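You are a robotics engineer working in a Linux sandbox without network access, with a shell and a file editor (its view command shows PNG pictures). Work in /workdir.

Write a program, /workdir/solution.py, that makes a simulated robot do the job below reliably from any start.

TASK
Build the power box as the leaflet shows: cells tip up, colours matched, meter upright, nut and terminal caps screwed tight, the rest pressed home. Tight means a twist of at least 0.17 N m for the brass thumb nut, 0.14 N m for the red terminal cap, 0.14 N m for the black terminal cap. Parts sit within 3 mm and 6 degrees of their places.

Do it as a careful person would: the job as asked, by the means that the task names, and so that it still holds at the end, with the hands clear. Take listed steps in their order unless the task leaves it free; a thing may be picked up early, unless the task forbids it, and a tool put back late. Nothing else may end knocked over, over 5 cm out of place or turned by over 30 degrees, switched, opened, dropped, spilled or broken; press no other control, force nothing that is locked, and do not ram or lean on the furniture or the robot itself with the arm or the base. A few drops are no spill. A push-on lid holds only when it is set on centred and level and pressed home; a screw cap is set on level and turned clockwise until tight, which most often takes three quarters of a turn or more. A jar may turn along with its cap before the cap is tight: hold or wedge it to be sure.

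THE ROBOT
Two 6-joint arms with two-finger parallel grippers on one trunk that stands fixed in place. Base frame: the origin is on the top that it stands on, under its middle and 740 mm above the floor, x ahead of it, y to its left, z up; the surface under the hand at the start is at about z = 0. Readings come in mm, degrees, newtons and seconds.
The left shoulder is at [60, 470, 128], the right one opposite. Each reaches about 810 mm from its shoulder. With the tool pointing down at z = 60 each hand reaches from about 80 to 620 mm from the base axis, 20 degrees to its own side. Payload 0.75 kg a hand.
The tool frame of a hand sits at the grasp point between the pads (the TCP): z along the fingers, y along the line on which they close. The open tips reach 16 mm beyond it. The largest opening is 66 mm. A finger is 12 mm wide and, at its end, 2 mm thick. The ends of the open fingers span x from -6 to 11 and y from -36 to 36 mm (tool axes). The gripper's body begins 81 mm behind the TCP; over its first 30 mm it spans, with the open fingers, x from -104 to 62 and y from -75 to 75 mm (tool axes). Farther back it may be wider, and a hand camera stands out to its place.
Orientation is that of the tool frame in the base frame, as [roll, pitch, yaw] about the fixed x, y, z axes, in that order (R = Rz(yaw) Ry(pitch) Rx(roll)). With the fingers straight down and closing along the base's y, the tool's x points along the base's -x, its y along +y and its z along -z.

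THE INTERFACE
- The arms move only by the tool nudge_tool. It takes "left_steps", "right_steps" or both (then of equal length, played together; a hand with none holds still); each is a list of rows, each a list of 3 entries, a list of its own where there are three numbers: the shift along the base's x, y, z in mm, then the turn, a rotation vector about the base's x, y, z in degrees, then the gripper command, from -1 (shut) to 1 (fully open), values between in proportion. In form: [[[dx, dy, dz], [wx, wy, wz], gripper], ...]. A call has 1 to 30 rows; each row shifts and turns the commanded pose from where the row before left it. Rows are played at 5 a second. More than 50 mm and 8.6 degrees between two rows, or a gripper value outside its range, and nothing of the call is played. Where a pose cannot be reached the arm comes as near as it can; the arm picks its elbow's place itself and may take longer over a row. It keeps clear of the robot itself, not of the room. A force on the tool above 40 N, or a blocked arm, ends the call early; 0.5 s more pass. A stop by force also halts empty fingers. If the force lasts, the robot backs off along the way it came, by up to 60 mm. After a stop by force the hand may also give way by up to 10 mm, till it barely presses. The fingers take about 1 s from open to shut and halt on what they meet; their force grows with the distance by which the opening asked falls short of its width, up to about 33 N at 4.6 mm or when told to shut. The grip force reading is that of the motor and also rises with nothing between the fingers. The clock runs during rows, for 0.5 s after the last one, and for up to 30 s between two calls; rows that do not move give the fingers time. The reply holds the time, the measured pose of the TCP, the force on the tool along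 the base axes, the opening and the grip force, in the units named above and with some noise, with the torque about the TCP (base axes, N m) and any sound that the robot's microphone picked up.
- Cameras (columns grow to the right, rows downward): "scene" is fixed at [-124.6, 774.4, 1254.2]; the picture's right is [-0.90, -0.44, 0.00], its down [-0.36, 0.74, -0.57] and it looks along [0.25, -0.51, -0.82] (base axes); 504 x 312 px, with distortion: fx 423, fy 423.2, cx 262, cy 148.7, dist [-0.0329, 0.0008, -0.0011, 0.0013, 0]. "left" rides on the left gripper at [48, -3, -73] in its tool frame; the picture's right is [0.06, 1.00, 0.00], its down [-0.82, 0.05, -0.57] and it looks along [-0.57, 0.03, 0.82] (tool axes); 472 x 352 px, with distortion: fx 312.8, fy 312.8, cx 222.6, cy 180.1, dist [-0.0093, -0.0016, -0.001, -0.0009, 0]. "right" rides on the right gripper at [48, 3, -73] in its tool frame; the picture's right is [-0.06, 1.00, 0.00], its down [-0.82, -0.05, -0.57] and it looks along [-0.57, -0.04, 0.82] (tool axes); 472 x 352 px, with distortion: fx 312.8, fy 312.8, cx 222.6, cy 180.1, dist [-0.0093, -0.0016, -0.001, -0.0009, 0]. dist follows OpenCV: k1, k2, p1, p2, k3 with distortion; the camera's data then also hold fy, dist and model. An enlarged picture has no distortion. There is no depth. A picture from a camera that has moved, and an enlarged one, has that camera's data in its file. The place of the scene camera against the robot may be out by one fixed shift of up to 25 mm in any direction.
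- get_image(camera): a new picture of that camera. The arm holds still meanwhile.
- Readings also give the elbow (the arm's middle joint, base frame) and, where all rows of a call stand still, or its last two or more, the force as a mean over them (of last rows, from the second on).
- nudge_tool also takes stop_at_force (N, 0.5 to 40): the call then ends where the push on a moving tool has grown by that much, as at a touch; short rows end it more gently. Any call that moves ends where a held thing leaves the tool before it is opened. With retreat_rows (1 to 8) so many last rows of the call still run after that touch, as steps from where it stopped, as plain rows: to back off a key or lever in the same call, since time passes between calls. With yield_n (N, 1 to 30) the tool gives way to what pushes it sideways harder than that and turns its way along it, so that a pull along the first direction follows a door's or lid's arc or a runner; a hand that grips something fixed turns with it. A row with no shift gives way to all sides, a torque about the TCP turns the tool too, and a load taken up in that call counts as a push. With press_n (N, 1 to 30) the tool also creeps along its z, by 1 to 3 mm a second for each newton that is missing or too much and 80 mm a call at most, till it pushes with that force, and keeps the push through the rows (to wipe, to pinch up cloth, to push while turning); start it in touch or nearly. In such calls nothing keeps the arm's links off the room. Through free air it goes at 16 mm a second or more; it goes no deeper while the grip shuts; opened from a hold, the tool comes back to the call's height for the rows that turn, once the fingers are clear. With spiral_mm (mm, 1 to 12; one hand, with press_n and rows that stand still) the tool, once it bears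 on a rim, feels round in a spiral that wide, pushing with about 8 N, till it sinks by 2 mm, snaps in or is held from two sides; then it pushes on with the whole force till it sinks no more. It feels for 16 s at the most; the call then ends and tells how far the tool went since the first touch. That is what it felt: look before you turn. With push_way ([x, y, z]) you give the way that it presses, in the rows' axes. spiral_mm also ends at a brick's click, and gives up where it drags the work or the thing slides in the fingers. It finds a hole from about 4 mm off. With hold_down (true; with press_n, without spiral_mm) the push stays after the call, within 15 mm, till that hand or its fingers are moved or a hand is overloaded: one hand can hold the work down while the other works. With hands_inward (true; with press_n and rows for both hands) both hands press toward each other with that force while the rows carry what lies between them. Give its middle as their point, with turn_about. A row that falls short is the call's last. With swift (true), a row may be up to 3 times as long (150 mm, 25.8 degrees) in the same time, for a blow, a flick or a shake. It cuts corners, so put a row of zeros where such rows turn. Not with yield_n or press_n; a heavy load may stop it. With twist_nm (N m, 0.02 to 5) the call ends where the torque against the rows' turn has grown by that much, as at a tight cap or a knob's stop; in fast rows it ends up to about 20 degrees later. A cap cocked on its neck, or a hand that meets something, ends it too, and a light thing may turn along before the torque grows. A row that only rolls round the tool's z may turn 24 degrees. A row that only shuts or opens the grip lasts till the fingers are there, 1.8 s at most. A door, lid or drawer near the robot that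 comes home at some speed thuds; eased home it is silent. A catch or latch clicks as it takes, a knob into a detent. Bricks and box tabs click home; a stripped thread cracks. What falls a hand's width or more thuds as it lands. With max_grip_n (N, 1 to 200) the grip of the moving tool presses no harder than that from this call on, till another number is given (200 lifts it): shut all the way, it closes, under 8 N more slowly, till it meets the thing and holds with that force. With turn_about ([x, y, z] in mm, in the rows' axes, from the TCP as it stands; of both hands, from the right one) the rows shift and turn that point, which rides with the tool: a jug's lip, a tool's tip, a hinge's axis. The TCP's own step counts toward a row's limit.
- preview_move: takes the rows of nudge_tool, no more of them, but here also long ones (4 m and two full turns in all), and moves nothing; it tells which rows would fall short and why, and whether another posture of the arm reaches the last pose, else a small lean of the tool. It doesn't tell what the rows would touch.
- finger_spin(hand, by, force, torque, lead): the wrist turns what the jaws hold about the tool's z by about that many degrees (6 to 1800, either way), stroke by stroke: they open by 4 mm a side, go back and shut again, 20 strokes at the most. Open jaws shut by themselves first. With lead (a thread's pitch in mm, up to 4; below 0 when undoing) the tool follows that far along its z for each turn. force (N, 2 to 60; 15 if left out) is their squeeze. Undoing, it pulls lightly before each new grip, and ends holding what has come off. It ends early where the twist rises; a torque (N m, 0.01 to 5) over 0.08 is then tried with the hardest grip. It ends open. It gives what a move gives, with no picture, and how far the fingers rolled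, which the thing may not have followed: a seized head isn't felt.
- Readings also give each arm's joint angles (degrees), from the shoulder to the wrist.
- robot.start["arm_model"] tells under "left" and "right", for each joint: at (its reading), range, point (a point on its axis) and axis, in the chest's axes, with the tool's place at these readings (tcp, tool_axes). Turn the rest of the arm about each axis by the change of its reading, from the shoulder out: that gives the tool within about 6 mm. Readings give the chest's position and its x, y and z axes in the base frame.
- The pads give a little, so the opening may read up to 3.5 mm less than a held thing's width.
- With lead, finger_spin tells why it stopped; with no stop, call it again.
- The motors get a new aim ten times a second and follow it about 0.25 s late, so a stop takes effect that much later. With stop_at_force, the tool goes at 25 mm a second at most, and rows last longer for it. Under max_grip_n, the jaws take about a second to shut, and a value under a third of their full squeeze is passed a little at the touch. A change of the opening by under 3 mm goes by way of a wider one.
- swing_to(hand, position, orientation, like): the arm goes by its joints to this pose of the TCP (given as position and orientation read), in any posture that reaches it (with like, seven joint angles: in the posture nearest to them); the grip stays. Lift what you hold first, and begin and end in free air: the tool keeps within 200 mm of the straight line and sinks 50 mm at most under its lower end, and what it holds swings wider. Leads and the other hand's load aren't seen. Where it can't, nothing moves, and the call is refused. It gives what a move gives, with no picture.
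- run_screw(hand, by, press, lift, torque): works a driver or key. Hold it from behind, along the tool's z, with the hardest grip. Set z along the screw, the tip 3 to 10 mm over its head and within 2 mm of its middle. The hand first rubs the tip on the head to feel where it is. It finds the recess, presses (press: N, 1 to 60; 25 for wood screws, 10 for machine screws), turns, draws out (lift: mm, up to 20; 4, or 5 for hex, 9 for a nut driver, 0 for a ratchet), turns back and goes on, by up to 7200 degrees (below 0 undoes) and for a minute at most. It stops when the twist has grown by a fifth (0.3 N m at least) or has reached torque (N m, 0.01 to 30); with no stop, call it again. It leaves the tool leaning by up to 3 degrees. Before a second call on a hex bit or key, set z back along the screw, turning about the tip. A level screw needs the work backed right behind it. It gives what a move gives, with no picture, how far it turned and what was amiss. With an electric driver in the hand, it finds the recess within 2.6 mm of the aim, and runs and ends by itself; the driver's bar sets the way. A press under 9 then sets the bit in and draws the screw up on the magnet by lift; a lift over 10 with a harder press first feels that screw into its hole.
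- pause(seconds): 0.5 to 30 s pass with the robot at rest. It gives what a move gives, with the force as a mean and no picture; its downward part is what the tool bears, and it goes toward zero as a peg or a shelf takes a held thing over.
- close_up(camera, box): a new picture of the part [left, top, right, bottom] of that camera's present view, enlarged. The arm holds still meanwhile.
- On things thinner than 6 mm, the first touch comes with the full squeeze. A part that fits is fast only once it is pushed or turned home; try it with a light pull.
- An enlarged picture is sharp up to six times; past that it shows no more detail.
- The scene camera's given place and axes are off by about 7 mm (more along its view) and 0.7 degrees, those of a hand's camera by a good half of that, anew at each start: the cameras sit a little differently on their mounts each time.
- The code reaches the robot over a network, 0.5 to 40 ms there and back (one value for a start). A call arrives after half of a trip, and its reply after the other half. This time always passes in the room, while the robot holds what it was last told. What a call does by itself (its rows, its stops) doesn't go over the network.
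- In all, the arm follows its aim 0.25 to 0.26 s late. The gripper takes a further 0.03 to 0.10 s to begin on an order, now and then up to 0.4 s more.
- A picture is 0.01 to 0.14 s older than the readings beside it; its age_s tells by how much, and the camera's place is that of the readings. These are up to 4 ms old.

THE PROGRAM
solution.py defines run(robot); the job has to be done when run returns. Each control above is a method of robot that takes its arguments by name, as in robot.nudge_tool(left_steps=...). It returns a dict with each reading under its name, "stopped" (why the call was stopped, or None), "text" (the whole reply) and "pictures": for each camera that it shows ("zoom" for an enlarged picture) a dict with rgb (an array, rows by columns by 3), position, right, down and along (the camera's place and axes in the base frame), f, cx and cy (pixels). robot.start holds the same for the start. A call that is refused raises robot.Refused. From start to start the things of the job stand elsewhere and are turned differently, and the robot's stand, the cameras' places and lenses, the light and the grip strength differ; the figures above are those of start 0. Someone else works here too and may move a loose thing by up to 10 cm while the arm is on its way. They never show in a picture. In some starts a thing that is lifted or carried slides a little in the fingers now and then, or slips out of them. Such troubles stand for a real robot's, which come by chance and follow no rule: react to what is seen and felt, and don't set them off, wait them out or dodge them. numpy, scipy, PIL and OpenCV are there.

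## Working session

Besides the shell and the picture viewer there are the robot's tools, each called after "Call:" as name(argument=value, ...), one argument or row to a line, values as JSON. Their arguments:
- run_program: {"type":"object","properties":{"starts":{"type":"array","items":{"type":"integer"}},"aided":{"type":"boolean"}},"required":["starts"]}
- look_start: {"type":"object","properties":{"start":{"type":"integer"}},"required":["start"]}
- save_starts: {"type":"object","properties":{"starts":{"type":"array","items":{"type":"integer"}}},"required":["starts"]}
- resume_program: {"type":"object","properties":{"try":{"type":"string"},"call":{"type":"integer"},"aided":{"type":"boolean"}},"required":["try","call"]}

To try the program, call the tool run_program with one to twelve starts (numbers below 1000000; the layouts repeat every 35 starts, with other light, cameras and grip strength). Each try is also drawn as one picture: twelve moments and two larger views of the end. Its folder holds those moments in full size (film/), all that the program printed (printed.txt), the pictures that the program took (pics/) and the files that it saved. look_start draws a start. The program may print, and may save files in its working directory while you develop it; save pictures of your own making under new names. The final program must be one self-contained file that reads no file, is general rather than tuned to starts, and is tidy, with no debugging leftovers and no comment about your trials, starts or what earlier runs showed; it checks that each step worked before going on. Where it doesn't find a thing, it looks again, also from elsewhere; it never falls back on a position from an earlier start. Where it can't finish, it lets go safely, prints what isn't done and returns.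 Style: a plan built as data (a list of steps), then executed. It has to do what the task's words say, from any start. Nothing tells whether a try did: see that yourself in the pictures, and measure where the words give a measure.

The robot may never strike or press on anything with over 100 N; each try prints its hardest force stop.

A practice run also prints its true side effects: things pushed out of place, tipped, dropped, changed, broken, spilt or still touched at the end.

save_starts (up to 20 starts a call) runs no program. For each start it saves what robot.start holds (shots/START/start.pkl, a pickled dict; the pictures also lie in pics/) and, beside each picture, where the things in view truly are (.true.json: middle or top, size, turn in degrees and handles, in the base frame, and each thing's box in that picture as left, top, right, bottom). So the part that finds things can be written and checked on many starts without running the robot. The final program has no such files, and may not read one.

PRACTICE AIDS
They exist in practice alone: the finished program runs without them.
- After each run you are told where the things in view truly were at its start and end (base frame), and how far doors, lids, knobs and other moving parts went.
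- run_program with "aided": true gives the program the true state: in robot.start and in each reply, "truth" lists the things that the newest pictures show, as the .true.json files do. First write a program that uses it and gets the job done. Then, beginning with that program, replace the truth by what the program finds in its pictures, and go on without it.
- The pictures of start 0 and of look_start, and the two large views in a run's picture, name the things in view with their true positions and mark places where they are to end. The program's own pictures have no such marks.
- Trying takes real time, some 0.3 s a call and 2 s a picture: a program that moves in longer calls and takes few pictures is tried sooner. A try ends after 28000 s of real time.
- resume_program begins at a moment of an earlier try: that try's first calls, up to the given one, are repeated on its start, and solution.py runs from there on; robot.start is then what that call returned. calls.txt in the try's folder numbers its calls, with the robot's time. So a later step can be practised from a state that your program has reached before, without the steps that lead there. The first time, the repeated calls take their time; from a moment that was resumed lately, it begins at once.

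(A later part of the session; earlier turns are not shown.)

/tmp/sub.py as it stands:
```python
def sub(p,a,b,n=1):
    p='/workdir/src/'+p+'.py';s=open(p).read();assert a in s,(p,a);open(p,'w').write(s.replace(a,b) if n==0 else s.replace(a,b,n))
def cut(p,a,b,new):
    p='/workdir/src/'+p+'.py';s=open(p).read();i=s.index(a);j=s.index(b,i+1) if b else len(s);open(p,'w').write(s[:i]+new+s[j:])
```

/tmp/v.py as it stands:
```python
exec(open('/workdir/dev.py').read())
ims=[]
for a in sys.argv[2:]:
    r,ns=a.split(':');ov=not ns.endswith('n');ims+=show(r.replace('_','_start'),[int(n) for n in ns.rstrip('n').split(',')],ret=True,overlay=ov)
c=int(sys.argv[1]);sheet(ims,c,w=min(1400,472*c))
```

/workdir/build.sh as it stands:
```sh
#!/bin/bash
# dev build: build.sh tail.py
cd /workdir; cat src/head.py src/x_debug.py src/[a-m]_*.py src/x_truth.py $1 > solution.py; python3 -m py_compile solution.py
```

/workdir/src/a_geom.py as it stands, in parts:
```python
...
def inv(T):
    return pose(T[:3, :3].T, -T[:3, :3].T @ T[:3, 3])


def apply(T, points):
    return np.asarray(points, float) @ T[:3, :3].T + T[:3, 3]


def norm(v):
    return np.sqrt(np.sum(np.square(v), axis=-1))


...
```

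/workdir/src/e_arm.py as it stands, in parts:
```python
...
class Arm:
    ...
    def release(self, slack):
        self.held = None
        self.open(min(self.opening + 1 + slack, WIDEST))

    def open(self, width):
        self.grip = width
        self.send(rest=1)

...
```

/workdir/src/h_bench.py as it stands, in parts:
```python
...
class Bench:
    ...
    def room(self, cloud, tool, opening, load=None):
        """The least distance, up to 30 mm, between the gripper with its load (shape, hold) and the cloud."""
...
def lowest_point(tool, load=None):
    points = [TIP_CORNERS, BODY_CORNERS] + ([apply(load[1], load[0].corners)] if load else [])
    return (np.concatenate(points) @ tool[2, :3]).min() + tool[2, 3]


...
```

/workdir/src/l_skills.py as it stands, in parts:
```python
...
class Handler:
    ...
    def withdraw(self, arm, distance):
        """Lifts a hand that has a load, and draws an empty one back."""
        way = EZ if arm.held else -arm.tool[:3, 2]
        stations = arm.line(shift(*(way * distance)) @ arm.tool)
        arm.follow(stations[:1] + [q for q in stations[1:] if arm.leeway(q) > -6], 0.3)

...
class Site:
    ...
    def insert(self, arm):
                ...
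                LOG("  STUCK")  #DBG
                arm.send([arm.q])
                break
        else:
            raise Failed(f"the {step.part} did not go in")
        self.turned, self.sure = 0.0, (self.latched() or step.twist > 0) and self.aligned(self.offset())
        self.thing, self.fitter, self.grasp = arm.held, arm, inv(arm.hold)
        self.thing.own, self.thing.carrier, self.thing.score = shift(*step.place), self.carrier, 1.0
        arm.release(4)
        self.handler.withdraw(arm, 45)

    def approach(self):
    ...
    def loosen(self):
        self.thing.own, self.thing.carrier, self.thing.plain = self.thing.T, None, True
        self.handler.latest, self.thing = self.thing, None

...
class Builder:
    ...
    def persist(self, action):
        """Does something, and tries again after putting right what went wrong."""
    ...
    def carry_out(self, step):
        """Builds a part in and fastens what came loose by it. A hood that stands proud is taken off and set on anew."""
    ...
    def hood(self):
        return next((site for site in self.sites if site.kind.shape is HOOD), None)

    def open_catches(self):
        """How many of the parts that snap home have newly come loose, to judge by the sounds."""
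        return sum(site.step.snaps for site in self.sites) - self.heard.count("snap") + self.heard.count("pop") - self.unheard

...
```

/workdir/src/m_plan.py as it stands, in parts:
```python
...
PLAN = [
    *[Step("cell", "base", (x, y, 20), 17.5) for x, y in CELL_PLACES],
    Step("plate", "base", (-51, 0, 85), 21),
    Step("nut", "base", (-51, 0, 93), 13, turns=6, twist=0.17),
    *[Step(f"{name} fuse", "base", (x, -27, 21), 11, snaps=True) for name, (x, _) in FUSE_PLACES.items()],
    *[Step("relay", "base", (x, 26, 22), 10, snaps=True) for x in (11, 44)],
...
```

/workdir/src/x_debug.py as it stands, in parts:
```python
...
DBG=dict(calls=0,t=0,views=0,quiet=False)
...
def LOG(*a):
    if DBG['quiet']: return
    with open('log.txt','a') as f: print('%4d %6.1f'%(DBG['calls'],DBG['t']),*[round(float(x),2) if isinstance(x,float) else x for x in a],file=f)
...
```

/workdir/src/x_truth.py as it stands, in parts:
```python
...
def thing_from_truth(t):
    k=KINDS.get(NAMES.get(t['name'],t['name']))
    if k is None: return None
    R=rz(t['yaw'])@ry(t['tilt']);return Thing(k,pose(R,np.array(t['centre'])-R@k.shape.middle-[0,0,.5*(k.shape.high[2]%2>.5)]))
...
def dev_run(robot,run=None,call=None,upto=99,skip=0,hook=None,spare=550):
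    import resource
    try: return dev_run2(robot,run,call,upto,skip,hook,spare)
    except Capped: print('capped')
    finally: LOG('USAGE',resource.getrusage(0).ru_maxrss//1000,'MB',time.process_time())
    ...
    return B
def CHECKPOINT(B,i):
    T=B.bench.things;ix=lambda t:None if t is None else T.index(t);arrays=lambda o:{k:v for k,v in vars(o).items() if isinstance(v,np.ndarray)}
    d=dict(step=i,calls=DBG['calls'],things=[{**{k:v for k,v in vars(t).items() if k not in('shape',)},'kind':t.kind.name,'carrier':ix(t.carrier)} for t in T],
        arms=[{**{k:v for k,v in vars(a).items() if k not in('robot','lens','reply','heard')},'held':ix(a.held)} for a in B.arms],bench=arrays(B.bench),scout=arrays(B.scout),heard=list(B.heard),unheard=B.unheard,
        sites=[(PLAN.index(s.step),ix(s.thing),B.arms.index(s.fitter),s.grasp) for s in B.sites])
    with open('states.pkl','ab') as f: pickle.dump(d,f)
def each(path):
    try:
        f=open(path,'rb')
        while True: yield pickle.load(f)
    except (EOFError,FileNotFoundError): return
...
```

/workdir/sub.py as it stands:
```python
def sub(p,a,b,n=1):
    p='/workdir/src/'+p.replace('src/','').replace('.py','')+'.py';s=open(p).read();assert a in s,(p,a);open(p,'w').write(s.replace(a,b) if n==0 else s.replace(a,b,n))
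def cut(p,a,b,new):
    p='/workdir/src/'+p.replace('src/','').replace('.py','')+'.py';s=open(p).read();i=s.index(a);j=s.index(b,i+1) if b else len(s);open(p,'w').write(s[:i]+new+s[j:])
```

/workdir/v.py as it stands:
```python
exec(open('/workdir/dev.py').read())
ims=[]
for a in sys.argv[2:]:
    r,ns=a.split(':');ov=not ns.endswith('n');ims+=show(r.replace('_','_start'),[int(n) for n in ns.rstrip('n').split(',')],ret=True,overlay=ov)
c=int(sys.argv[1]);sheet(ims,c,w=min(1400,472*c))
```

```bash
cd /workdir && grep -h -A1 "INSPECT" runs/03[0-9]_*/log.txt | grep -v '^--' | paste - - | sed -E 's/ +/ /g; s/carrier.*//' | awk '{$1="";$2="";print}' | cut -c1-170 | sort | head -70
```

```text
  INSPECT black cap view 467 0.49 137 [0.3 0.0 4.7 | 0.4 0.3 -0.0] 1380 1631.6 travel right [ -0. -12. 95. 15. 90. -90.] level 190 0 slack 12.0
  INSPECT black cap view 472 0.48 136 [0.2 -0.1 4.9 | -0.2 0.9 0.1] 1393 1660.2 travel right [ -0. -12. 95. 15. 90. -90.] level 190 0 slack 12.0
  INSPECT black cap view 478 0.49 138 [0.4 -0.3 7.5 | 3.9 1.3 -1.1] 1414 1695.3 travel right [ -0. -12. 95. 15. 90. -90.] level 190 0 slack 12.0
  INSPECT black cap view 484 0.45 138 [0.1 -0.0 8.5 | 4.8 0.7 0.6] 1435 1735.2 travel right [ -0. -12. 95. 15. 90. -90.] level 190 0 slack 12.0
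  INSPECT black cap view 490 0.52 138 [-0.1 -0.6 7.6 | 2.1 1.4 -0.3] 1456 1770.4 travel right [ -0. -12. 95. 15. 90. -90.] level 190 0 slack 12.0
  INSPECT black cap view 497 0.47 136 [0.2 -0.2 6.5 | 3.3 0.4 -0.2] 1488 1822.9 travel right [ -0. -12. 95. 15. 90. -90.] level 190 0 slack 12.0
  INSPECT black cap view 502 0.53 138 [-0.0 -0.4 7.3 | 2.7 1.2 -0.0] 1501 1851.2 travel right [ -0. -12. 95. 15. 90. -90.] level 190 0 slack 12.0
  INSPECT black cap view 508 0.43 137 [-0.1 -0.4 3.7 | -0.4 1.0 -0.2] 1522 1887.1 travel right [ -0. -12. 95. 15. 90. -90.] level 190 0 slack 12.0
  INSPECT cell view 100 0.65 114 [-0.4 0.4 2.2 | 2.1 -0.1 1.0] 155 148.4 TRUTH cell [-0.54 -0.1 0. ] yaw 144.0 tilt 0 [20.0, 85.0]
  INSPECT cell view 101 0.61 125 [0.5 0.1 2.5 | 1.3 0.0 0.5] 147 137.5 TRUTH cell [0.5 0.39 0. ] yaw 97.0 tilt 0 [20.0, 85.0]
  INSPECT cell view 101 0.61 126 [-0.2 0.0 1.8 | 1.0 0.3 0.0] 148 138.8 TRUTH cell [-1. -1. 0.] yaw 15.0 tilt 0 [20.0, 85.0]
  INSPECT cell view 103 0.65 106 [0.5 -0.5 1.1 | -1.7 -0.2 -0.2] 163 150.8 TRUTH cell [0.33 0.31 0. ] yaw 142.0 tilt 0 [20.0, 85.0]
  INSPECT cell view 107 0.55 125 [0.3 0.6 2.4 | 1.8 -1.3 -0.0] 182 170.9 TRUTH cell [-0.54 0.1 0. ] yaw 70.0 tilt 0 [20.0, 85.0]
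  INSPECT cell view 107 0.69 109 [0.4 0.5 1.3 | 1.9 0.1 -1.3] 169 163.7 TRUTH cell [-0.04 0.42 0. ] yaw -5.0 tilt 0 [20.0, 85.0]
  INSPECT cell view 108 0.6 118 [-0.5 0.4 2.1 | 2.2 0.0 2.9] 153 134.6 TRUTH cell [-0.67 -0.26 0. ] yaw 54.0 tilt 0 [20.0, 85.0]
  INSPECT cell view 108 0.61 115 [-0.1 -0.1 1.1 | -0.8 -0.0 0.0] 193 203.7 TRUTH cell [ 0.02 -0.24 0. ] yaw -126.0 tilt 0 [20.0, 85.0]
  INSPECT cell view 109 0.68 125 [-0.3 0.7 2.3 | 2.1 -0.0 -0.1] 171 174.7 TRUTH cell [ 0.34 -0.2 0. ] yaw -50.0 tilt 0 [20.0, 85.0]
  INSPECT cell view 110 0.57 122 [0.4 0.4 2.1 | -0.6 0.1 0.0] 175 166.2 TRUTH cell [-0. 0. 0.] yaw 129.0 tilt 0 [20.0, 85.0]
  INSPECT cell view 110 0.69 116 [-0.2 -0.4 2.0 | -2.1 -0.0 -2.6] 184 182.2 TRUTH cell [0.48 0.13 0. ] yaw 57.0 tilt 0 [20.0, 85.0]
  INSPECT cell view 111 0.59 123 [0.5 0.9 2.3 | 2.2 -1.7 -0.5] 182 170.3 TRUTH cell [-0.48 -0.11 0. ] yaw 9.0 tilt 0 [20.0, 85.0]
  INSPECT cell view 112 0.58 120 [-0.3 0.1 1.7 | 1.8 0.1 -1.2] 185 171.2 TRUTH cell [-0. -1. 0.] yaw -86.0 tilt 0 [20.0, 85.0]
  INSPECT cell view 112 0.61 123 [0.4 0.5 2.7 | 1.5 -1.1 -0.2] 180 162.6 TRUTH cell [-0.67 0.26 0. ] yaw 168.0 tilt 0 [20.0, 85.0]
  INSPECT cell view 113 0.55 122 [-0.6 -0.6 1.3 | -1.5 2.0 0.6] 164 164.2 TRUTH cell [0.81 0.91 0. ] yaw -128.0 tilt 0 [20.0, 85.0]
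  INSPECT cell view 114 0.71 107 [-1.3 -0.2 1.5 | -0.8 2.3 -0.0] 191 174.4 TRUTH cell [-0.52 -0.02 0. ] yaw 56.0 tilt 0 [20.0, 85.0]
  INSPECT cell view 114 0.73 112 [0.0 0.5 1.7 | 1.7 -0.1 -0.0] 173 193.2 TRUTH cell [-0.68 0.46 0. ] yaw -7.0 tilt 0 [20.0, 85.0]
  INSPECT cell view 118 0.52 123 [0.0 0.3 1.9 | 1.1 -1.3 4.9] 209 196.5 TRUTH cell [-0.49 0.65 0. ] yaw 126.0 tilt 0 [20.0, 85.0]
  INSPECT cell view 119 0.57 122 [-0.5 0.5 2.3 | 2.1 -0.0 4.8] 183 160.2 TRUTH cell [-0.5 -0.34 0. ] yaw -142.0 tilt 0 [20.0, 85.0]
  INSPECT cell view 120 0.62 119 [0.5 0.2 1.6 | 1.5 -0.0 0.6] 172 169.9 TRUTH cell [ 1.02 -0.42 0. ] yaw 23.0 tilt 0 [20.0, 85.0]
  INSPECT cell view 120 0.64 122 [-0.3 0.3 2.2 | 1.9 0.1 0.7] 206 204.7 TRUTH cell [-0.43 -1.28 0. ] yaw 175.0 tilt 0 [20.0, 85.0]
  INSPECT cell view 121 0.54 115 [-0.4 -0.5 1.6 | -0.5 1.5 0.0] 218 217.2 TRUTH cell [ 0.14 -2.05 0. ] yaw -173.0 tilt 0 [20.0, 85.0]
  INSPECT cell view 121 0.69 91 [0.6 0.3 2.7 | 1.1 -1.5 -0.0] 208 193.9 TRUTH cell [0. 0. 0.] yaw -106.0 tilt 0 [20.0, 85.0]
  INSPECT cell view 122 0.48 114 [-0.7 0.2 1.6 | -0.2 1.6 -0.0] 246 262.5 TRUTH cell [-0.11 -0.29 0. ] yaw -69.0 tilt 0 [20.0, 85.0]
  INSPECT cell view 122 0.55 125 [0.6 -0.0 2.1 | 1.2 -1.2 0.3] 213 194.5 TRUTH cell [0.47 0.34 0. ] yaw 92.0 tilt 0 [20.0, 85.0]
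  INSPECT cell view 123 0.55 123 [-0.6 0.5 2.3 | 1.8 0.3 0.8] 177 167.1 TRUTH cell [0. 0. 0.] yaw -33.0 tilt 0 [20.0, 85.0]
  INSPECT cell view 125 0.64 117 [-0.1 1.1 2.0 | 2.7 -0.1 0.1] 181 173.6 TRUTH cell [ 0.12 -0.46 0. ] yaw 139.0 tilt 0 [20.0, 85.0]
  INSPECT cell view 126 0.46 128 [0.4 0.5 2.6 | 1.3 -1.2 -0.0] 225 207.2 TRUTH cell [-0.53 0.36 0. ] yaw -95.0 tilt 0 [20.0, 85.0]
  INSPECT cell view 126 0.5 116 [0.2 -0.1 2.3 | 0.5 -0.6 -0.0] 212 195.8 TRUTH cell [-0.52 -0.02 0. ] yaw -90.0 tilt 0 [20.0, 85.0]
  INSPECT cell view 127 0.73 73 [0.2 -1.3 0.8 | -2.3 0.4 0.1] 200 210.7 TRUTH cell [0.49 0.58 0. ] yaw -95.0 tilt 0 [20.0, 85.0]
  INSPECT cell view 128 0.62 107 [-1.1 -0.1 1.5 | -0.7 2.0 -0.0] 227 218.4 TRUTH cell [ 0.31 -0.05 0. ] yaw 114.0 tilt 0 [20.0, 85.0]
  INSPECT cell view 128 0.67 123 [-0.2 0.0 2.0 | 1.2 0.0 -0.0] 209 242.1 TRUTH cell [-1.26 0.01 0. ] yaw -5.0 tilt 0 [20.0, 85.0]
  INSPECT cell view 129 0.54 122 [0.5 0.1 1.9 | 0.8 -1.4 11.9] 242 223.8 TRUTH cell [0.45 0.66 0. ] yaw 59.0 tilt 0 [20.0, 85.0]
  INSPECT cell view 130 0.71 85 [0.4 0.3 2.6 | 1.2 -1.4 -0.1] 220 195.7 TRUTH cell [-0.69 0.1 0. ] yaw 135.0 tilt 0 [20.0, 85.0]
  INSPECT cell view 130 0.72 116 [-0.2 0.5 1.9 | 2.0 -0.1 -0.1] 197 192.4 TRUTH cell [-0.89 0.51 0. ] yaw -41.0 tilt 0 [20.0, 85.0]
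  INSPECT cell view 131 0.61 123 [-0.2 -0.0 2.4 | 1.6 -0.1 4.3] 211 201.0 TRUTH cell [-0.2 -0.64 0. ] yaw -92.0 tilt 0 [20.0, 85.0]
  INSPECT cell view 132 0.49 126 [-0.2 -0.4 2.6 | -0.6 -0.7 -0.1] 236 216.9 TRUTH cell [0. 0. 0.] yaw 147.0 tilt 0 [20.0, 85.0]
  INSPECT cell view 132 0.64 124 [0.4 -0.2 2.3 | -0.9 -1.5 -0.6] 255 251.8 TRUTH cell [ 0.88 -0.97 0. ] yaw 122.0 tilt 0 [20.0, 85.0]
  INSPECT cell view 133 0.56 120 [-0.6 0.6 2.3 | 0.9 1.9 -0.0] 276 289.7 TRUTH cell [-0. -0.33 0. ] yaw 158.0 tilt 0 [20.0, 85.0]
  INSPECT cell view 134 0.58 123 [0.7 0.2 2.0 | 1.7 -1.1 -3.2] 248 244.9 TRUTH cell [ 0.64 -0.87 0. ] yaw 150.0 tilt 0 [20.0, 85.0]
  INSPECT cell view 134 0.59 124 [0.3 0.6 2.1 | 1.9 -1.4 0.9] 206 189.8 TRUTH cell [0. 0. 0.] yaw -91.0 tilt 0 [20.0, 85.0]
  INSPECT cell view 134 0.6 123 [-0.3 -0.0 2.0 | 1.4 -0.0 -4.2] 200 194.6 TRUTH cell [-1. 0. 0.] yaw 39.0 tilt 0 [20.0, 85.0]
  INSPECT cell view 134 0.64 124 [-0.1 -0.6 2.2 | 0.5 0.0 -0.4] 193 181.3 TRUTH cell [0.39 0.69 0. ] yaw -179.0 tilt 0 [20.0, 85.0]
  INSPECT cell view 136 0.49 124 [-0.4 -0.3 2.8 | -0.4 -0.8 -0.0] 247 226.6 TRUTH cell [ 0.51 -0.67 0. ] yaw 53.0 tilt 0 [20.0, 85.0]
  INSPECT cell view 136 0.72 68 [-0.3 -0.1 1.5 | 0.2 0.6 0.0] 196 205.7 TRUTH cell [ 0.12 -0.46 0. ] yaw -174.0 tilt 0 [20.0, 85.0]
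  INSPECT cell view 137 0.64 98 [0.7 -0.6 2.8 | -0.8 -1.4 -0.3] 255 230.7 TRUTH cell [-0.48 0.35 0. ] yaw -24.0 tilt 0 [20.0, 85.0]
  INSPECT cell view 137 0.67 70 [0.5 -0.2 2.5 | -0.4 -1.8 -0.0] 245 222.5 TRUTH cell [-0.69 -0.1 0. ] yaw 145.0 tilt 0 [20.0, 85.0]
  INSPECT cell view 138 0.54 115 [-0.9 0.2 2.0 | -0.5 1.7 -0.1] 229 242.2 TRUTH cell [-0.36 1.07 0. ] yaw -163.0 tilt 0 [20.0, 85.0]
  INSPECT cell view 139 0.59 121 [-0.3 -0.1 2.4 | 1.2 0.1 0.6] 197 182.9 TRUTH cell [0. 0. 0.] yaw 105.0 tilt 0 [20.0, 85.0]
  INSPECT cell view 139 0.6 124 [-0.3 -0.1 2.1 | 1.1 0.2 0.3] 197 196.8 TRUTH cell [ 0.05 -0.76 0. ] yaw -123.0 tilt 0 [20.0, 85.0]
  INSPECT cell view 139 0.64 125 [0.2 0.6 2.5 | 1.8 -1.0 -0.4] 217 214.5 TRUTH cell [-0.6 -0.61 0. ] yaw -33.0 tilt 0 [20.0, 85.0]
  INSPECT cell view 139 0.69 109 [0.2 1.3 1.9 | 2.3 -0.3 -0.0] 242 271.3 TRUTH cell [0.14 0.97 0. ] yaw -58.0 tilt 0 [20.0, 85.0]
  INSPECT cell view 140 0.51 107 [1.3 -0.2 1.6 | 0.4 -2.4 -0.0] 270 248.2 TRUTH cell [0.51 0.58 0. ] yaw 41.0 tilt 0 [20.0, 85.0]
  INSPECT cell view 140 0.65 125 [-0.2 0.2 2.4 | 1.8 -0.2 2.9] 207 210.7 TRUTH cell [0.08 0.77 0. ] yaw -50.0 tilt 0 [20.0, 85.0]
  INSPECT cell view 142 0.66 37 [0.2 -0.1 1.0 | -0.1 -0.3 -0.0] 240 226.3 TRUTH cell [-0.05 -0.31 0. ] yaw -149.0 tilt 0 [20.0, 85.0]
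  INSPECT cell view 142 0.77 37 [0.3 0.6 2.4 | 1.0 -0.5 0.0] 265 267.2 TRUTH cell [-0.43 -0.29 0. ] yaw -26.0 tilt 0 [20.0, 85.0]
  INSPECT cell view 144 0.52 120 [-0.1 -0.2 3.3 | -0.3 -0.9 -0.3] 256 245.9 TRUTH cell [-0.52 0.02 0. ] yaw 138.0 tilt 0 [20.0, 85.0]
  INSPECT cell view 144 0.68 124 [0.4 0.2 2.1 | 1.4 0.0 -1.6] 201 205.9 TRUTH cell [0. 0. 0.] yaw 42.0 tilt 0 [20.0, 85.0]
  INSPECT cell view 145 0.6 125 [0.5 0.2 2.7 | 1.7 0.0 -0.8] 221 206.6 TRUTH cell [0.12 0.46 0. ] yaw 84.0 tilt 0 [20.0, 85.0]
  INSPECT cell view 145 0.63 124 [0.4 -0.1 2.5 | 1.2 -0.5 -3.8] 229 219.7 TRUTH cell [0. 0. 0.] yaw -122.0 tilt 0 [20.0, 85.0]
  INSPECT cell view 145 0.68 90 [0.5 -0.4 2.9 | -0.4 -1.5 0.0] 277 273.6 TRUTH cell [-0.65 -0.02 0. ] yaw 130.0 tilt 0 [20.0, 85.0]
  INSPECT cell view 146 0.5 123 [0.5 0.2 2.9 | -0.1 -1.3 -0.1] 270 257.8 TRUTH cell [-0.52 0.02 0. ] yaw 138.0 tilt 0 [20.0, 85.0]
```

```bash
cd /workdir && grep -h -A1 "INSPECT" runs/0[23][0-9]_*/log.txt | grep -v '^--' | paste - - | grep TRUTH | grep -E 'INSPECT (charger|.* fuse|relay|outlet|meter|knob)' | sed -E 's/ +/ /g; s/carrier.*//; s/.*INSPECT //; s/view [0-9]+ //; s/\t.*TRUTH [a-z ]+/ T /; s/yaw [-0-9.]+ //; s/\[[0-9., ]+\] $//' | sort | awk '{k=$1; n[k]++; if(n[k]<=(k=="charger"?14:4)) print}' ; cat > /tmp/q.py <<'EOF'
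exec(open('/workdir/dev.py').read())
for d in each('/workdir/runs/039_start266/views.pkl'):
    if 960<d['call']<975: print(d['call'],end=' ')
EOF
./py /tmp/q.py; ./py v.py 3 039_266:352,353,354
```

```text
blue fuse 0.26 83 [0.7 0.5 10.9 | 2.0 -1.3 0.2] [] T [11.71 11.56 -2. ] tilt 15 
blue fuse 0.33 90 [0.7 -0.6 -0.3 | -2.2 -2.3 0.6] T [0.54 0.52 0. ] tilt 1 
blue fuse 0.4 50 [0.8 1.5 -2.2 | 5.5 -3.0 0.0] [] T [10.92 10.94 -2. ] tilt 15 
blue fuse 0.45 97 [1.3 0.6 0.5 | 1.4 -2.8 0.5] T [ 0.52 -0.48 0. ] tilt 1 
charger 0.3 142 [1.2 -2.6 1.5 | -5.6 -2.4 -0.5] T [-0.49 -0.69 2. ] tilt 3 
charger 0.38 110 [-0.1 1.1 5.1 | 2.0 0.5 0.9] T [ 0.5 -0.59 3. ] tilt 5 
charger 0.38 205 [0.3 0.2 3.4 | 0.5 0.1 1.0] T [ 0.03 -2.87 3. ] tilt 6 
charger 0.39 200 [-0.9 1.2 4.5 | 2.6 1.9 0.3] T [ 1.06 -2.59 4. ] tilt 7 
charger 0.41 260 [0.1 2.7 1.6 | 5.8 -0.3 0.0] T [-0.49 -0.69 3. ] tilt 5 
charger 0.42 295 [0.4 1.3 1.0 | 3.0 -0.5 -1.1] T [-0.49 -0.69 2. ] tilt 3 
charger 0.44 204 [-1.1 0.6 -0.0 | 1.1 2.5 0.5] T [1. 0. 1.] tilt 1 
charger 0.45 206 [-0.4 1.7 5.0 | 3.4 1.0 0.7] [] T [ 0. -3. 4.] tilt 7 
charger 0.47 187 [-0.7 0.3 -0.0 | 0.8 1.9 0.8] T [-0.69 0.09 1. ] tilt 1 
charger 0.49 184 [0.1 0.2 0.6 | 0.6 -0.5 -0.5] T [-1. 1. 1.] tilt 1 
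charger 0.49 202 [-0.6 0.4 -0.2 | 0.8 1.6 0.6] T [ 0.22 -0.4 1. ] tilt 0 
charger 0.49 247 [-0.3 -0.1 1.4 | -1.0 0.9 0.4] T [ 0.1 -0.19 1. ] tilt 1 
charger 0.5 191 [0.2 0.2 2.3 | 0.5 -0.7 0.3] T [ 0. -1. 2.] tilt 1 
charger 0.5 195 [0.6 -0.3 1.5 | -0.4 -1.6 -0.5] T [0.02 0.6 1. ] tilt 0 
meter 0.2 60 [0.6 0.1 -0.6 | -1.5 3.2 166.9] T [ 1.08 -0.36 10.95] tilt 46 
meter 0.3 141 [1.2 -0.6 3.4 | -5.3 -8.8 2.7] T [-0.92 -0.43 7.95] tilt 27 
meter 0.64 164 [0.4 -0.7 0.6 | -3.1 -0.5 -0.2] T [-0.79 0.18 -0.05] tilt 0 
meter 0.67 155 [0.3 -0.8 0.1 | -3.3 -0.1 -0.7] T [-1. 0. -0.05] tilt 0 
outlet 0.82 214 [0.2 -0.1 0.1 | -0.2 -0.5 0.1] T [ 0.53 0.7 -0.1 ] tilt 0 
red fuse 0.43 80 [-0.1 -0.7 -0.4 | -2.8 0.9 -1.3] T [0.55 0.88 0. ] tilt 1 
red fuse 0.44 84 [0.5 0.4 -0.4 | 1.7 -1.8 -2.9] ['snap'] T [ 0.02 -1.23 0. ] tilt 1 
red fuse 0.45 96 [-0.6 0.8 -1.0 | 0.6 0.7 0.2] T [-1.45 0.92 0. ] tilt 1 
red fuse 0.47 97 [-1.8 -0.4 0.4 | -2.1 3.9 -0.5] T [-0.38 -0.59 0. ] tilt 2 
relay 0.21 174 [-1.0 -0.8 3.8 | -3.2 3.0 -2.5] T [-33.55 -0.18 -0.05] tilt 2 
relay 0.6 180 [-0.6 -0.1 1.6 | 1.0 5.3 1.3] ['snap'] T [1. 0. 0.95] tilt 5 
relay 0.61 199 [-0.8 -0.1 0.1 | -1.2 0.3 -0.1] T [-0.32 -0.41 0.95] tilt 1 
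relay 0.62 165 [0.9 0.2 -0.6 | 0.3 -4.2 0.7] T [-0.55 -0.75 -0.05] tilt 2 
yellow fuse 0.28 97 [3.0 0.5 -4.6 | 2.8 -8.3 -0.7] T [0. 0. 0.] tilt 1 
yellow fuse 0.37 69 [0.2 3.9 7.4 | 14.0 -1.3 0.8] [] T [-0.02 0.28 6. ] tilt 28 
yellow fuse 0.4 42 [0.5 2.0 -1.8 | 7.1 -1.5 -0.7] [] T [ 0.19 -2.71 5. ] tilt 24 
yellow fuse 0.42 50 [-1.7 0.3 -2.2 | 0.8 6.1 -0.3] [] T [13.37 -1.2 -6. ] tilt 47 
964 965 969 972 974 
```

```bash
cd /workdir && grep -n "def room" -A14 src/h_bench.py; grep -n "def cloud" -A8 src/h_bench.py;  grep -n "def standing" -A4 src/h_bench.py; cat > /tmp/e.py <<'EOF'
exec(open('/workdir/sub.py').read())
sub('l_skills','''        arm.release(4)
        self.handler.withdraw(arm, 45)
''','''        self.let_go()

    def let_go(self):
        """Opens the fingers till they are as clear of the part as of its neighbours, and draws them back."""
        arm, cloud = self.arm, self.bench.cloud()
        clear = {slack: min(slack / 2, self.bench.room(cloud[cloud[:, 2] > lowest_point(arm.tool) - 1], arm.tool, arm.opening + 1 + slack))
                 for slack in range(4, 13, 2)}
        LOG("  let go", np.array(list(clear.values())))  #DBG
        arm.release(max(clear, key=clear.get))
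        self.handler.withdraw(arm, 45)
''')
sub('x_truth','''def CHECKPOINT(B,i):
''','''def ROLL(B):
    if not DBG.get('truth') or not B.sites: return
    B.arms[0].robot.get_image(camera='scene');DBG['calls']+=1
    T=[(thing_from_truth(t),t) for t in DBG['truth']];T=[x for x in T if x[0]];out=[]
    for s in B.sites:
        c=[x for x in T if x[0].kind is s.carrier.kind];m=[x for x in T if x[0].kind is s.kind]
        if c and m:
            d,t=min(((apply(inv(c[0][0].T),x[0].middle)-s.step.place-s.kind.shape.middle,x[1]) for x in m),key=lambda x:norm(x[0]))
            if (norm(d)>2.4 or t['tilt']>3) and not (norm(d)>24 and s.kind.name in('cell','relay')): out.append((s.step.part,d.round(1).tolist(),t['tilt']))
    if out: LOG('ROLL',out)
def CHECKPOINT(B,i):
    if i in (8,11,14,15,99): ROLL(B)
''')
EOF
./py /tmp/e.py; cat src/c_jaws.py | sed -n 1,60p
```

```text
54:    def room(self, cloud, tool, opening, load=None):
55-        """The least distance, up to 30 mm, between the gripper with its load (shape, hold) and the cloud."""
56-        lowest = lowest_point(tool, load)
57-        near = cloud[(cloud[:, 2] > lowest - 30) & (np.abs(cloud[:, 0] - tool[0, 3]) < 240)
58-                     & (np.abs(cloud[:, 1] - tool[1, 3]) < 240)]
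59-        local = apply(inv(tool), near)
60-        room = gripper_distance(local, opening).min(initial=30.0)
61-        if load:
62-            local = apply(inv(load[1]), local)
63-            room = load[0].distance(local[norm(local - load[0].middle) < load[0].radius + 30]).min(initial=room)
64-        return room
65-
66-    def arm_room(self, cloud, arm, q):
67-        elbow, wrist, _ = links(arm.hand, q)
68-        tool, high = arm.tool_at(q), cloud[cloud[:, 2] > wrist[2] - 75]
24:    def cloud(self, *without):
25-        clouds = [apply(T, shape.cloud) for shape, T in self.bodies(*without)]
26-        return np.concatenate([ROBOT_BODY, self.clutter, *clouds]).astype(np.float32)
27-
28-    def clear_around(self, thing, margin):
29-        """Forgets the unknown clutter next to a part, which is most likely the part itself."""
30-        level = self.clutter * [1, 1, 0] + thing.middle * EZ
31-        self.clutter = self.clutter[thing.shape.distance(apply(inv(thing.T), level)) > margin]
32-
17:    def standing(self, *without):
18-        held = [arm.held for arm in self.arms if arm.held]
19-        return [thing for thing in self.things if thing not in without and thing not in held and thing.carrier not in held]
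20-
21-    def bodies(self, *without):
# ---------------------------------------------------------------- the gripper, in its tool frame

WIDEST, TIP = 66.0, 16.0
PAD = np.array([2.5, 0, 11])    # where the fingers press
SIGHT = unit(PAD - [48, 0, -73])  # the way from the camera to there


class Jaws:
    """The two fingers at some opening, as their own camera sees them."""

    middle, radius = np.zeros(3), 50.0

    def __init__(self, opening):
        pad = opening / 2 - 0.1
        self.front, self.back, self.outer = np.array([[8.5, pad, TIP], [-1.5, pad, TIP], [8.5, pad + 1.6, TIP]])
        self.outer_way, self.back_way = np.array([0.189, 0.472, -1]), np.array([-0.363, 0.101, -1])

    def rims(self):
        """Points on the fingers' outline, its direction there and the step of tone across it."""
        points, ways = [], []
        for a, b, count in ((self.outer + 30 * self.outer_way, self.outer, 30), (self.outer, self.front, 2),
                            (self.front, self.back, 14), (self.back, self.back + 45 * self.back_way, 30)):
            line, way = np.linspace(a, b, count + 2)[1:-1], np.tile(unit(b - a), (count, 1))
            points += [line, line * [1, -1, 1]]
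            ways += [way, way * [-1, 1, -1]]
        points = np.concatenate(points)
        return points, np.concatenate(ways), np.tile([1.0, 0.2, 0.3], (len(points), 1))

    def hulls(self):
        """The corners of each finger."""
        corners = np.array([(x, y, TIP - depth) for depth in (0, 62)
                            for x, y in itertools.product(*zip((self.outer + depth * self.outer_way)[:2],
                                                               (self.back + depth * self.back_way)[:2]))])
        return corners, corners * [1, -1, 1]


def gripper_distance(points, opening):
    """Roughly how far points of the tool frame are from the gripper; below 0 inside."""
    def most(*values):
        return functools.reduce(np.maximum, values)

    x, y, back = points[..., 0], np.abs(points[..., 1]), TIP - points[..., 2]
    out = y - opening / 2
    finger = most(-back, back - 90, x - 9 - 0.19 * back, np.minimum(-6 - x, -2 - 0.37 * back - x) * 0.95,
                  np.abs(x) - 25, -out, (out - 2.2 - 0.48 * back) * 0.9, out - 29)
    rail = most(84 - back, back - 130, np.abs(x) - 22, y - 78)
    bracket = most(95 - back, back - 165, -106 - x, x, y - 30)
    camera = most(86 - back, back - 125, -x, x - 64, y - 25)
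    wrist = most(97 - back, back - 255, np.abs(x) - 42, y - 48)
    return -most(-finger, -rail, -bracket, -camera, -wrist)


BODY_CORNERS = np.array([(x, y * side, z) for side in (-1, 1) for x, y, z in (
    (-106, 30, -79), (-106, 30, -149), (64, 25, -70), (64, 25, -109), (22, 78, -68), (-22, 78, -68),
    (42, 48, -239), (-42, 48, -239))], float)
TIP_CORNERS = np.array([(-2.5, 0, TIP), (8.5, 0, TIP)])
```

```bash
cd /workdir && cat > /tmp/tail.py <<'EOF'
def run(robot):
    B=dev_run(robot,'039_start266',967,19)
    DBG['cap']=DBG['calls']+450;LOG('RESEAT');hood=B.hood
    try:
        hood.loosen();B.persist(hood.take_off);B.persist(hood.build);LOG('open',B.open_catches())
        B.carry_out(PLAN[19]);B.persist(B.finish);B.persist(B.stand_back);LOG('END',B.heard,B.unheard)
    except Capped: pass
EOF
./build.sh /tmp/tail.py
```

```text
(no output)
```

Call:
resume_program(
  try="039_start266",
  call=967,
  aided=true,
)

```text
start 266: the program ran to its end; ended at 1652 s after 471 calls; force stops 0; side effects: none; picture: runs/045_start266/film.png
truly, at the start (base frame, mm): power box base middle [371.0, 20.0, 53.0], turned -96.0 degrees; battery cell middle [182.0, 129.0, 33.0], turned 152.0 degrees; battery cell middle [512.0, 293.0, 33.0], turned -61.0 degrees; battery cell middle [570.0, 327.0, 33.0], turned 143.0 degrees; battery cell middle [121.0, 135.0, 33.0], turned -44.0 degrees; battery cell middle [252.0, 159.0, 38.0], turned 42.0 degrees; contact plate middle [313.0, -170.0, 14.0], turned -66.0 degrees; brass thumb nut middle [455.0, -138.0, 8.0], turned 161.0 degrees; red fuse middle [191.0, 220.0, 17.0], turned -45.0 degrees; blue fuse middle [85.0, -15.0, 17.0], turned -134.0 degrees; yellow fuse middle [265.0, 3.0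, 17.0], turned -80.0 degrees; relay middle [165.0, 269.0, 18.0], turned 107.0 degrees; relay middle [478.0, 229.0, 13.0], turned -71.0 degrees; finned charger middle [186.0, 14.0, 8.0], turned -54.0 degrees; power box hood middle [387.0, -314.0, 68.0], turned -4.0 degrees; volt meter middle [210.0, -412.0, 13.0], turned 23.0 degrees
truly, at the end (base frame, mm): power box base middle [371.0, 21.0, 53.0], turned -96.0 degrees; battery cell middle [352.0, 101.0, 52.0], turned 108.0 degrees; battery cell middle [349.0, 74.0, 52.0], turned -71.0 degrees; battery cell middle [402.0, 69.0, 52.0], turned 156.0 degrees; battery cell middle [346.0, 49.0, 52.0], turned -66.0 degrees; battery cell middle [405.0, 95.0, 52.0], turned -37.0 degrees; contact plate middle [376.0, 72.0, 89.0], turned 85.0 degrees; brass thumb nut middle [376.0, 72.0, 100.0], turned 98.0 degrees; red fuse middle [343.0, 18.0, 38.0], turned -96.0 degrees; blue fuse middle [341.0, -3.0, 38.0], turned 84.0 degrees; yellow fuse middle [339.0, -24.0, 38.0], turned -96.0 degrees; relay middle [396.0, 8.0, 40.0], turned 85.0 degrees; relay middle [392.0, -25.0, 40.0], turned -5.0 degrees; finned charger middle [366.0, -59.0, 54.0], turned -96.0 degrees; power box hood middle [371.0, 21.0, 80.0], turned -96.0 degrees; volt meter middle [391.0, -55.0, 115.0], turned -96.0 degrees
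```

```bash
cd /workdir; ./st 045; grep -h -E "let go|ROLL" runs/045_start266/log.txt; n=$(grep RESEAT runs/045_start266/log.txt | head -1 | awk '{print $1}'); Q=1 X='travel|sink|twist|route [^h]' W=200 ./rng 045_266 $n $((n+90)) | head -60
```

```text
045_start266: | hoo@970 [975:hood is not where it was s]??tp| kno@1035 t| out@1064 tp| met@1094 t(pop)p| redc@1135 [1137:red cap is not where it wa]?t(pop)wwwwwpRESEAT(pop)Ptpttt(pop)wwwwwpp end@1438
 970    0.0 ROLL [('charger', [0.2, 2.4, 6.0], 11)]
1022 1114.5   let go [2. 3. 4. 5. 6.]
1035 1127.5 ROLL [('charger', [0.2, 2.4, 6.0], 11)]
1062 1156.5   let go [2. 3. 4. 5. 6.]
1084 1180.2   let go [2. 3. 4. 5. 6.]
1124 1224.2   let go [2. 3. 4. 5. 6.]
1177 1297.9   let go [2. 3. 4. 5. 6.]
1233 1387.8 ROLL [('charger', [0.1, 3.4, 6.0], 10)]
1276 1439.9   let go [2. 3. 4. 5. 6.]
1356 1536.4   let go [2. 3. 4. 5. 6.]
1234 END ['snap', 'snap', 'snap', 'snap', 'snap', 'snap', 'snap', 'snap', 'snap', 'pop', 'snap', 'snap', 'pop', 'snap', 'pop', 'snap'] 0
1234 USAGE 264 MB 29.38
1234 RESEAT
1234 route hood 47 [('left', '[371.3 27.8 149.5 | -179.9 17.9 174.1]', '[371.3 27.8 149.5 | -179.9 17.9 174.1]')]
1236 locate hood view 74 0.62 0.16 known 1.0 best hood 0.68 [ 1.84 -0.12 0.89 0.34 0.54 0.31] [373.4 27.9 12.1 | -0.6 0.2 -95.6]
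1241 between view 75 0.6 0.11 [ 0.81 0.36 -0.71 0.59 -0.14 0.24]
1242 gripped 11.8 of 12
1243 > l{9} [373.17 26.79 264.39] F [-12.2 20.9 -15.8] M [-0.38, -0.07, -0.14] w 11.8 25.2 heard: pop
1245 gauge view 76 0.57 [ 0.83 0.08 -0.25 -0.31 0.67 0.13]
1250 put [104.0 166.8 -0.2 | 0.5 0.2 -59.6] [100.0 170.0 0.0 | 0.0 0.0 -60.0]
1253 route hood 41 [('left', '[99.0 163.9 136.7 | 180.0 -18.0 30.0]', '[366.6 28.3 147.9 | 179.9 -17.9 -5.9]')]
1255 sight view 77 0.61 209 [ 0.4 -2.67 1.78 -0.16 0.26 0.04] [372.5 24.9 1.0 | -0.3 -0.2 -95.9]
1257 locate hood view 78 0.76 0.58 known 1.0 best hood 0.82 [-2.1 -2.72 0.7 -0.5 0.13 0.28] [101.7 163.4 0.7 | -0.4 -0.4 -59.7]
1261 between view 79 0.75 0.5 [-0.02 0.44 -0.13 0.11 0.04 0.17]
1262 gripped 11.8 of 12
1264 sight view 80 0.0 0 [ 0. 0. -1. 0.21 -0.32 0. ] [372.6 24.9 0.0 | 0.0 0.0 -95.9]
1265 gauge view 81 0.62 [-0.17 0.13 0.04 -0.06 0.33 -0. ]
1268 gauge view 82 0.7 [ 0. 0. -0.04 0.06 -0. 0. ]
1269 sight view 83 0.0 0 [ 0. 0. -1. 0.21 -0.32 0. ] [372.6 24.9 0.0 | 0.0 0.0 -95.9]
1270 over [1.3 -0.1 12.0 | -0.1 0.1 -0.3] [0. 0.] 6.8
1270 TRUTH hood [ 2.09 -0.79 13. ] yaw -96.0 tilt 1 [24.0, 162.0] carrier [371.0, 21.0, 53.0] -96.0
1272 SUNK hood 0 6.01 [-1.0 -0.4 2.0 | -0.5 0.7 -0.0] drift [-0.98 -0.43]
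1273 > l{2} [367.79 26.16 149.69] F [ 2.2 -2.3 5.1] M [-0.3, -0.11, -0.03] w 11.8 25.0 heard: snap
1273 pushed 4.0 [-2.5 -1.4 -0.3 | -0.7 0.9 0.2] 0.6
1275 gauge view 84 0.72 [ 0.08 0.21 -0. -0.87 0.67 0.25]
1276 sight view 85 0.0 0 [ 0. 0. -1. 0.21 -0.32 0. ] [372.6 24.9 0.0 | 0.0 0.0 -95.9]
1276 entered [-0.3 0.5 -0.6 | 0.3 -0.3 0.1] ['snap']
1276 TRUTH hood [0. 0. 0.] yaw -95.0 tilt 0 [12.0, 148.0] carrier [371.0, 21.0, 53.0] -96.0
1276 let go [2. 3. 4. 5. 6.]
1289 PRESSED hood [-0.09 -1.44 0.49] []
1291 open 0
1298 STUDY black cap view 86 0.67 1.0 known 0.61 best black cap 0.67 [ 0.05 -0.04 -0.04 0.32 -0.44 19.21] [87.9 -256.6 -0.0 | 0.0 -0.7 17.6]
1300 locate black cap view 89 0.64 1.0 known 0.67 best black cap 0.7 [ 0.81 0.75 0.06 -0.43 0.64 -1.47] [88.6 -255.9 0.0 | -0.2 0.0 1.1]
1304 between view 90 0.82 1.0 [-0.15 -0.3 -0.05 -1.34 0.21 6.71]
1305 gripped 24.1 of 24
1308 sight view 91 0.51 59 [-0.05 2.21 -0.61 0.1 -0.12 0.63] [373.5 26.9 12.2 | -0.2 -0.1 -95.3]
1310 sight view 92 0.47 61 [-0.12 -0.37 0.29 -0.08 -0.27 -0.21] [373.6 26.5 12.4 | 0.1 -0.2 -95.5]
1311 gauge view 93 0.7 [-0.42 -0.08 -0.25 0.25 0.5 -0.75]
1314 gauge view 94 0.83 [-0. 0. -0.08 0. 0.17 -0.25]
1315 sight view 95 0.6 44 [-0.14 0.06 -0.47 0.23 0.08 0.04] [373.4 27.0 11.7 | -0.0 0.0 -95.4]
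1319 over [0.1 0.4 19.8 | 1.1 0.9 -0.1] [0. 0.] 9.0
1323 SUNK black cap 0 1.56 [1.1 -0.1 10.4 | 1.3 0.2 0.4] drift [0.72 0.17]
```

```bash
cd /workdir && cat > /tmp/tail.py <<'EOF'
def run(robot):
    dev_run(robot)
EOF
./build.sh /tmp/tail.py; cp -r src bak/src_046; df -h /workdir | tail -1
```

```text
/dev/vda        252G   28G   54G  34% /
```

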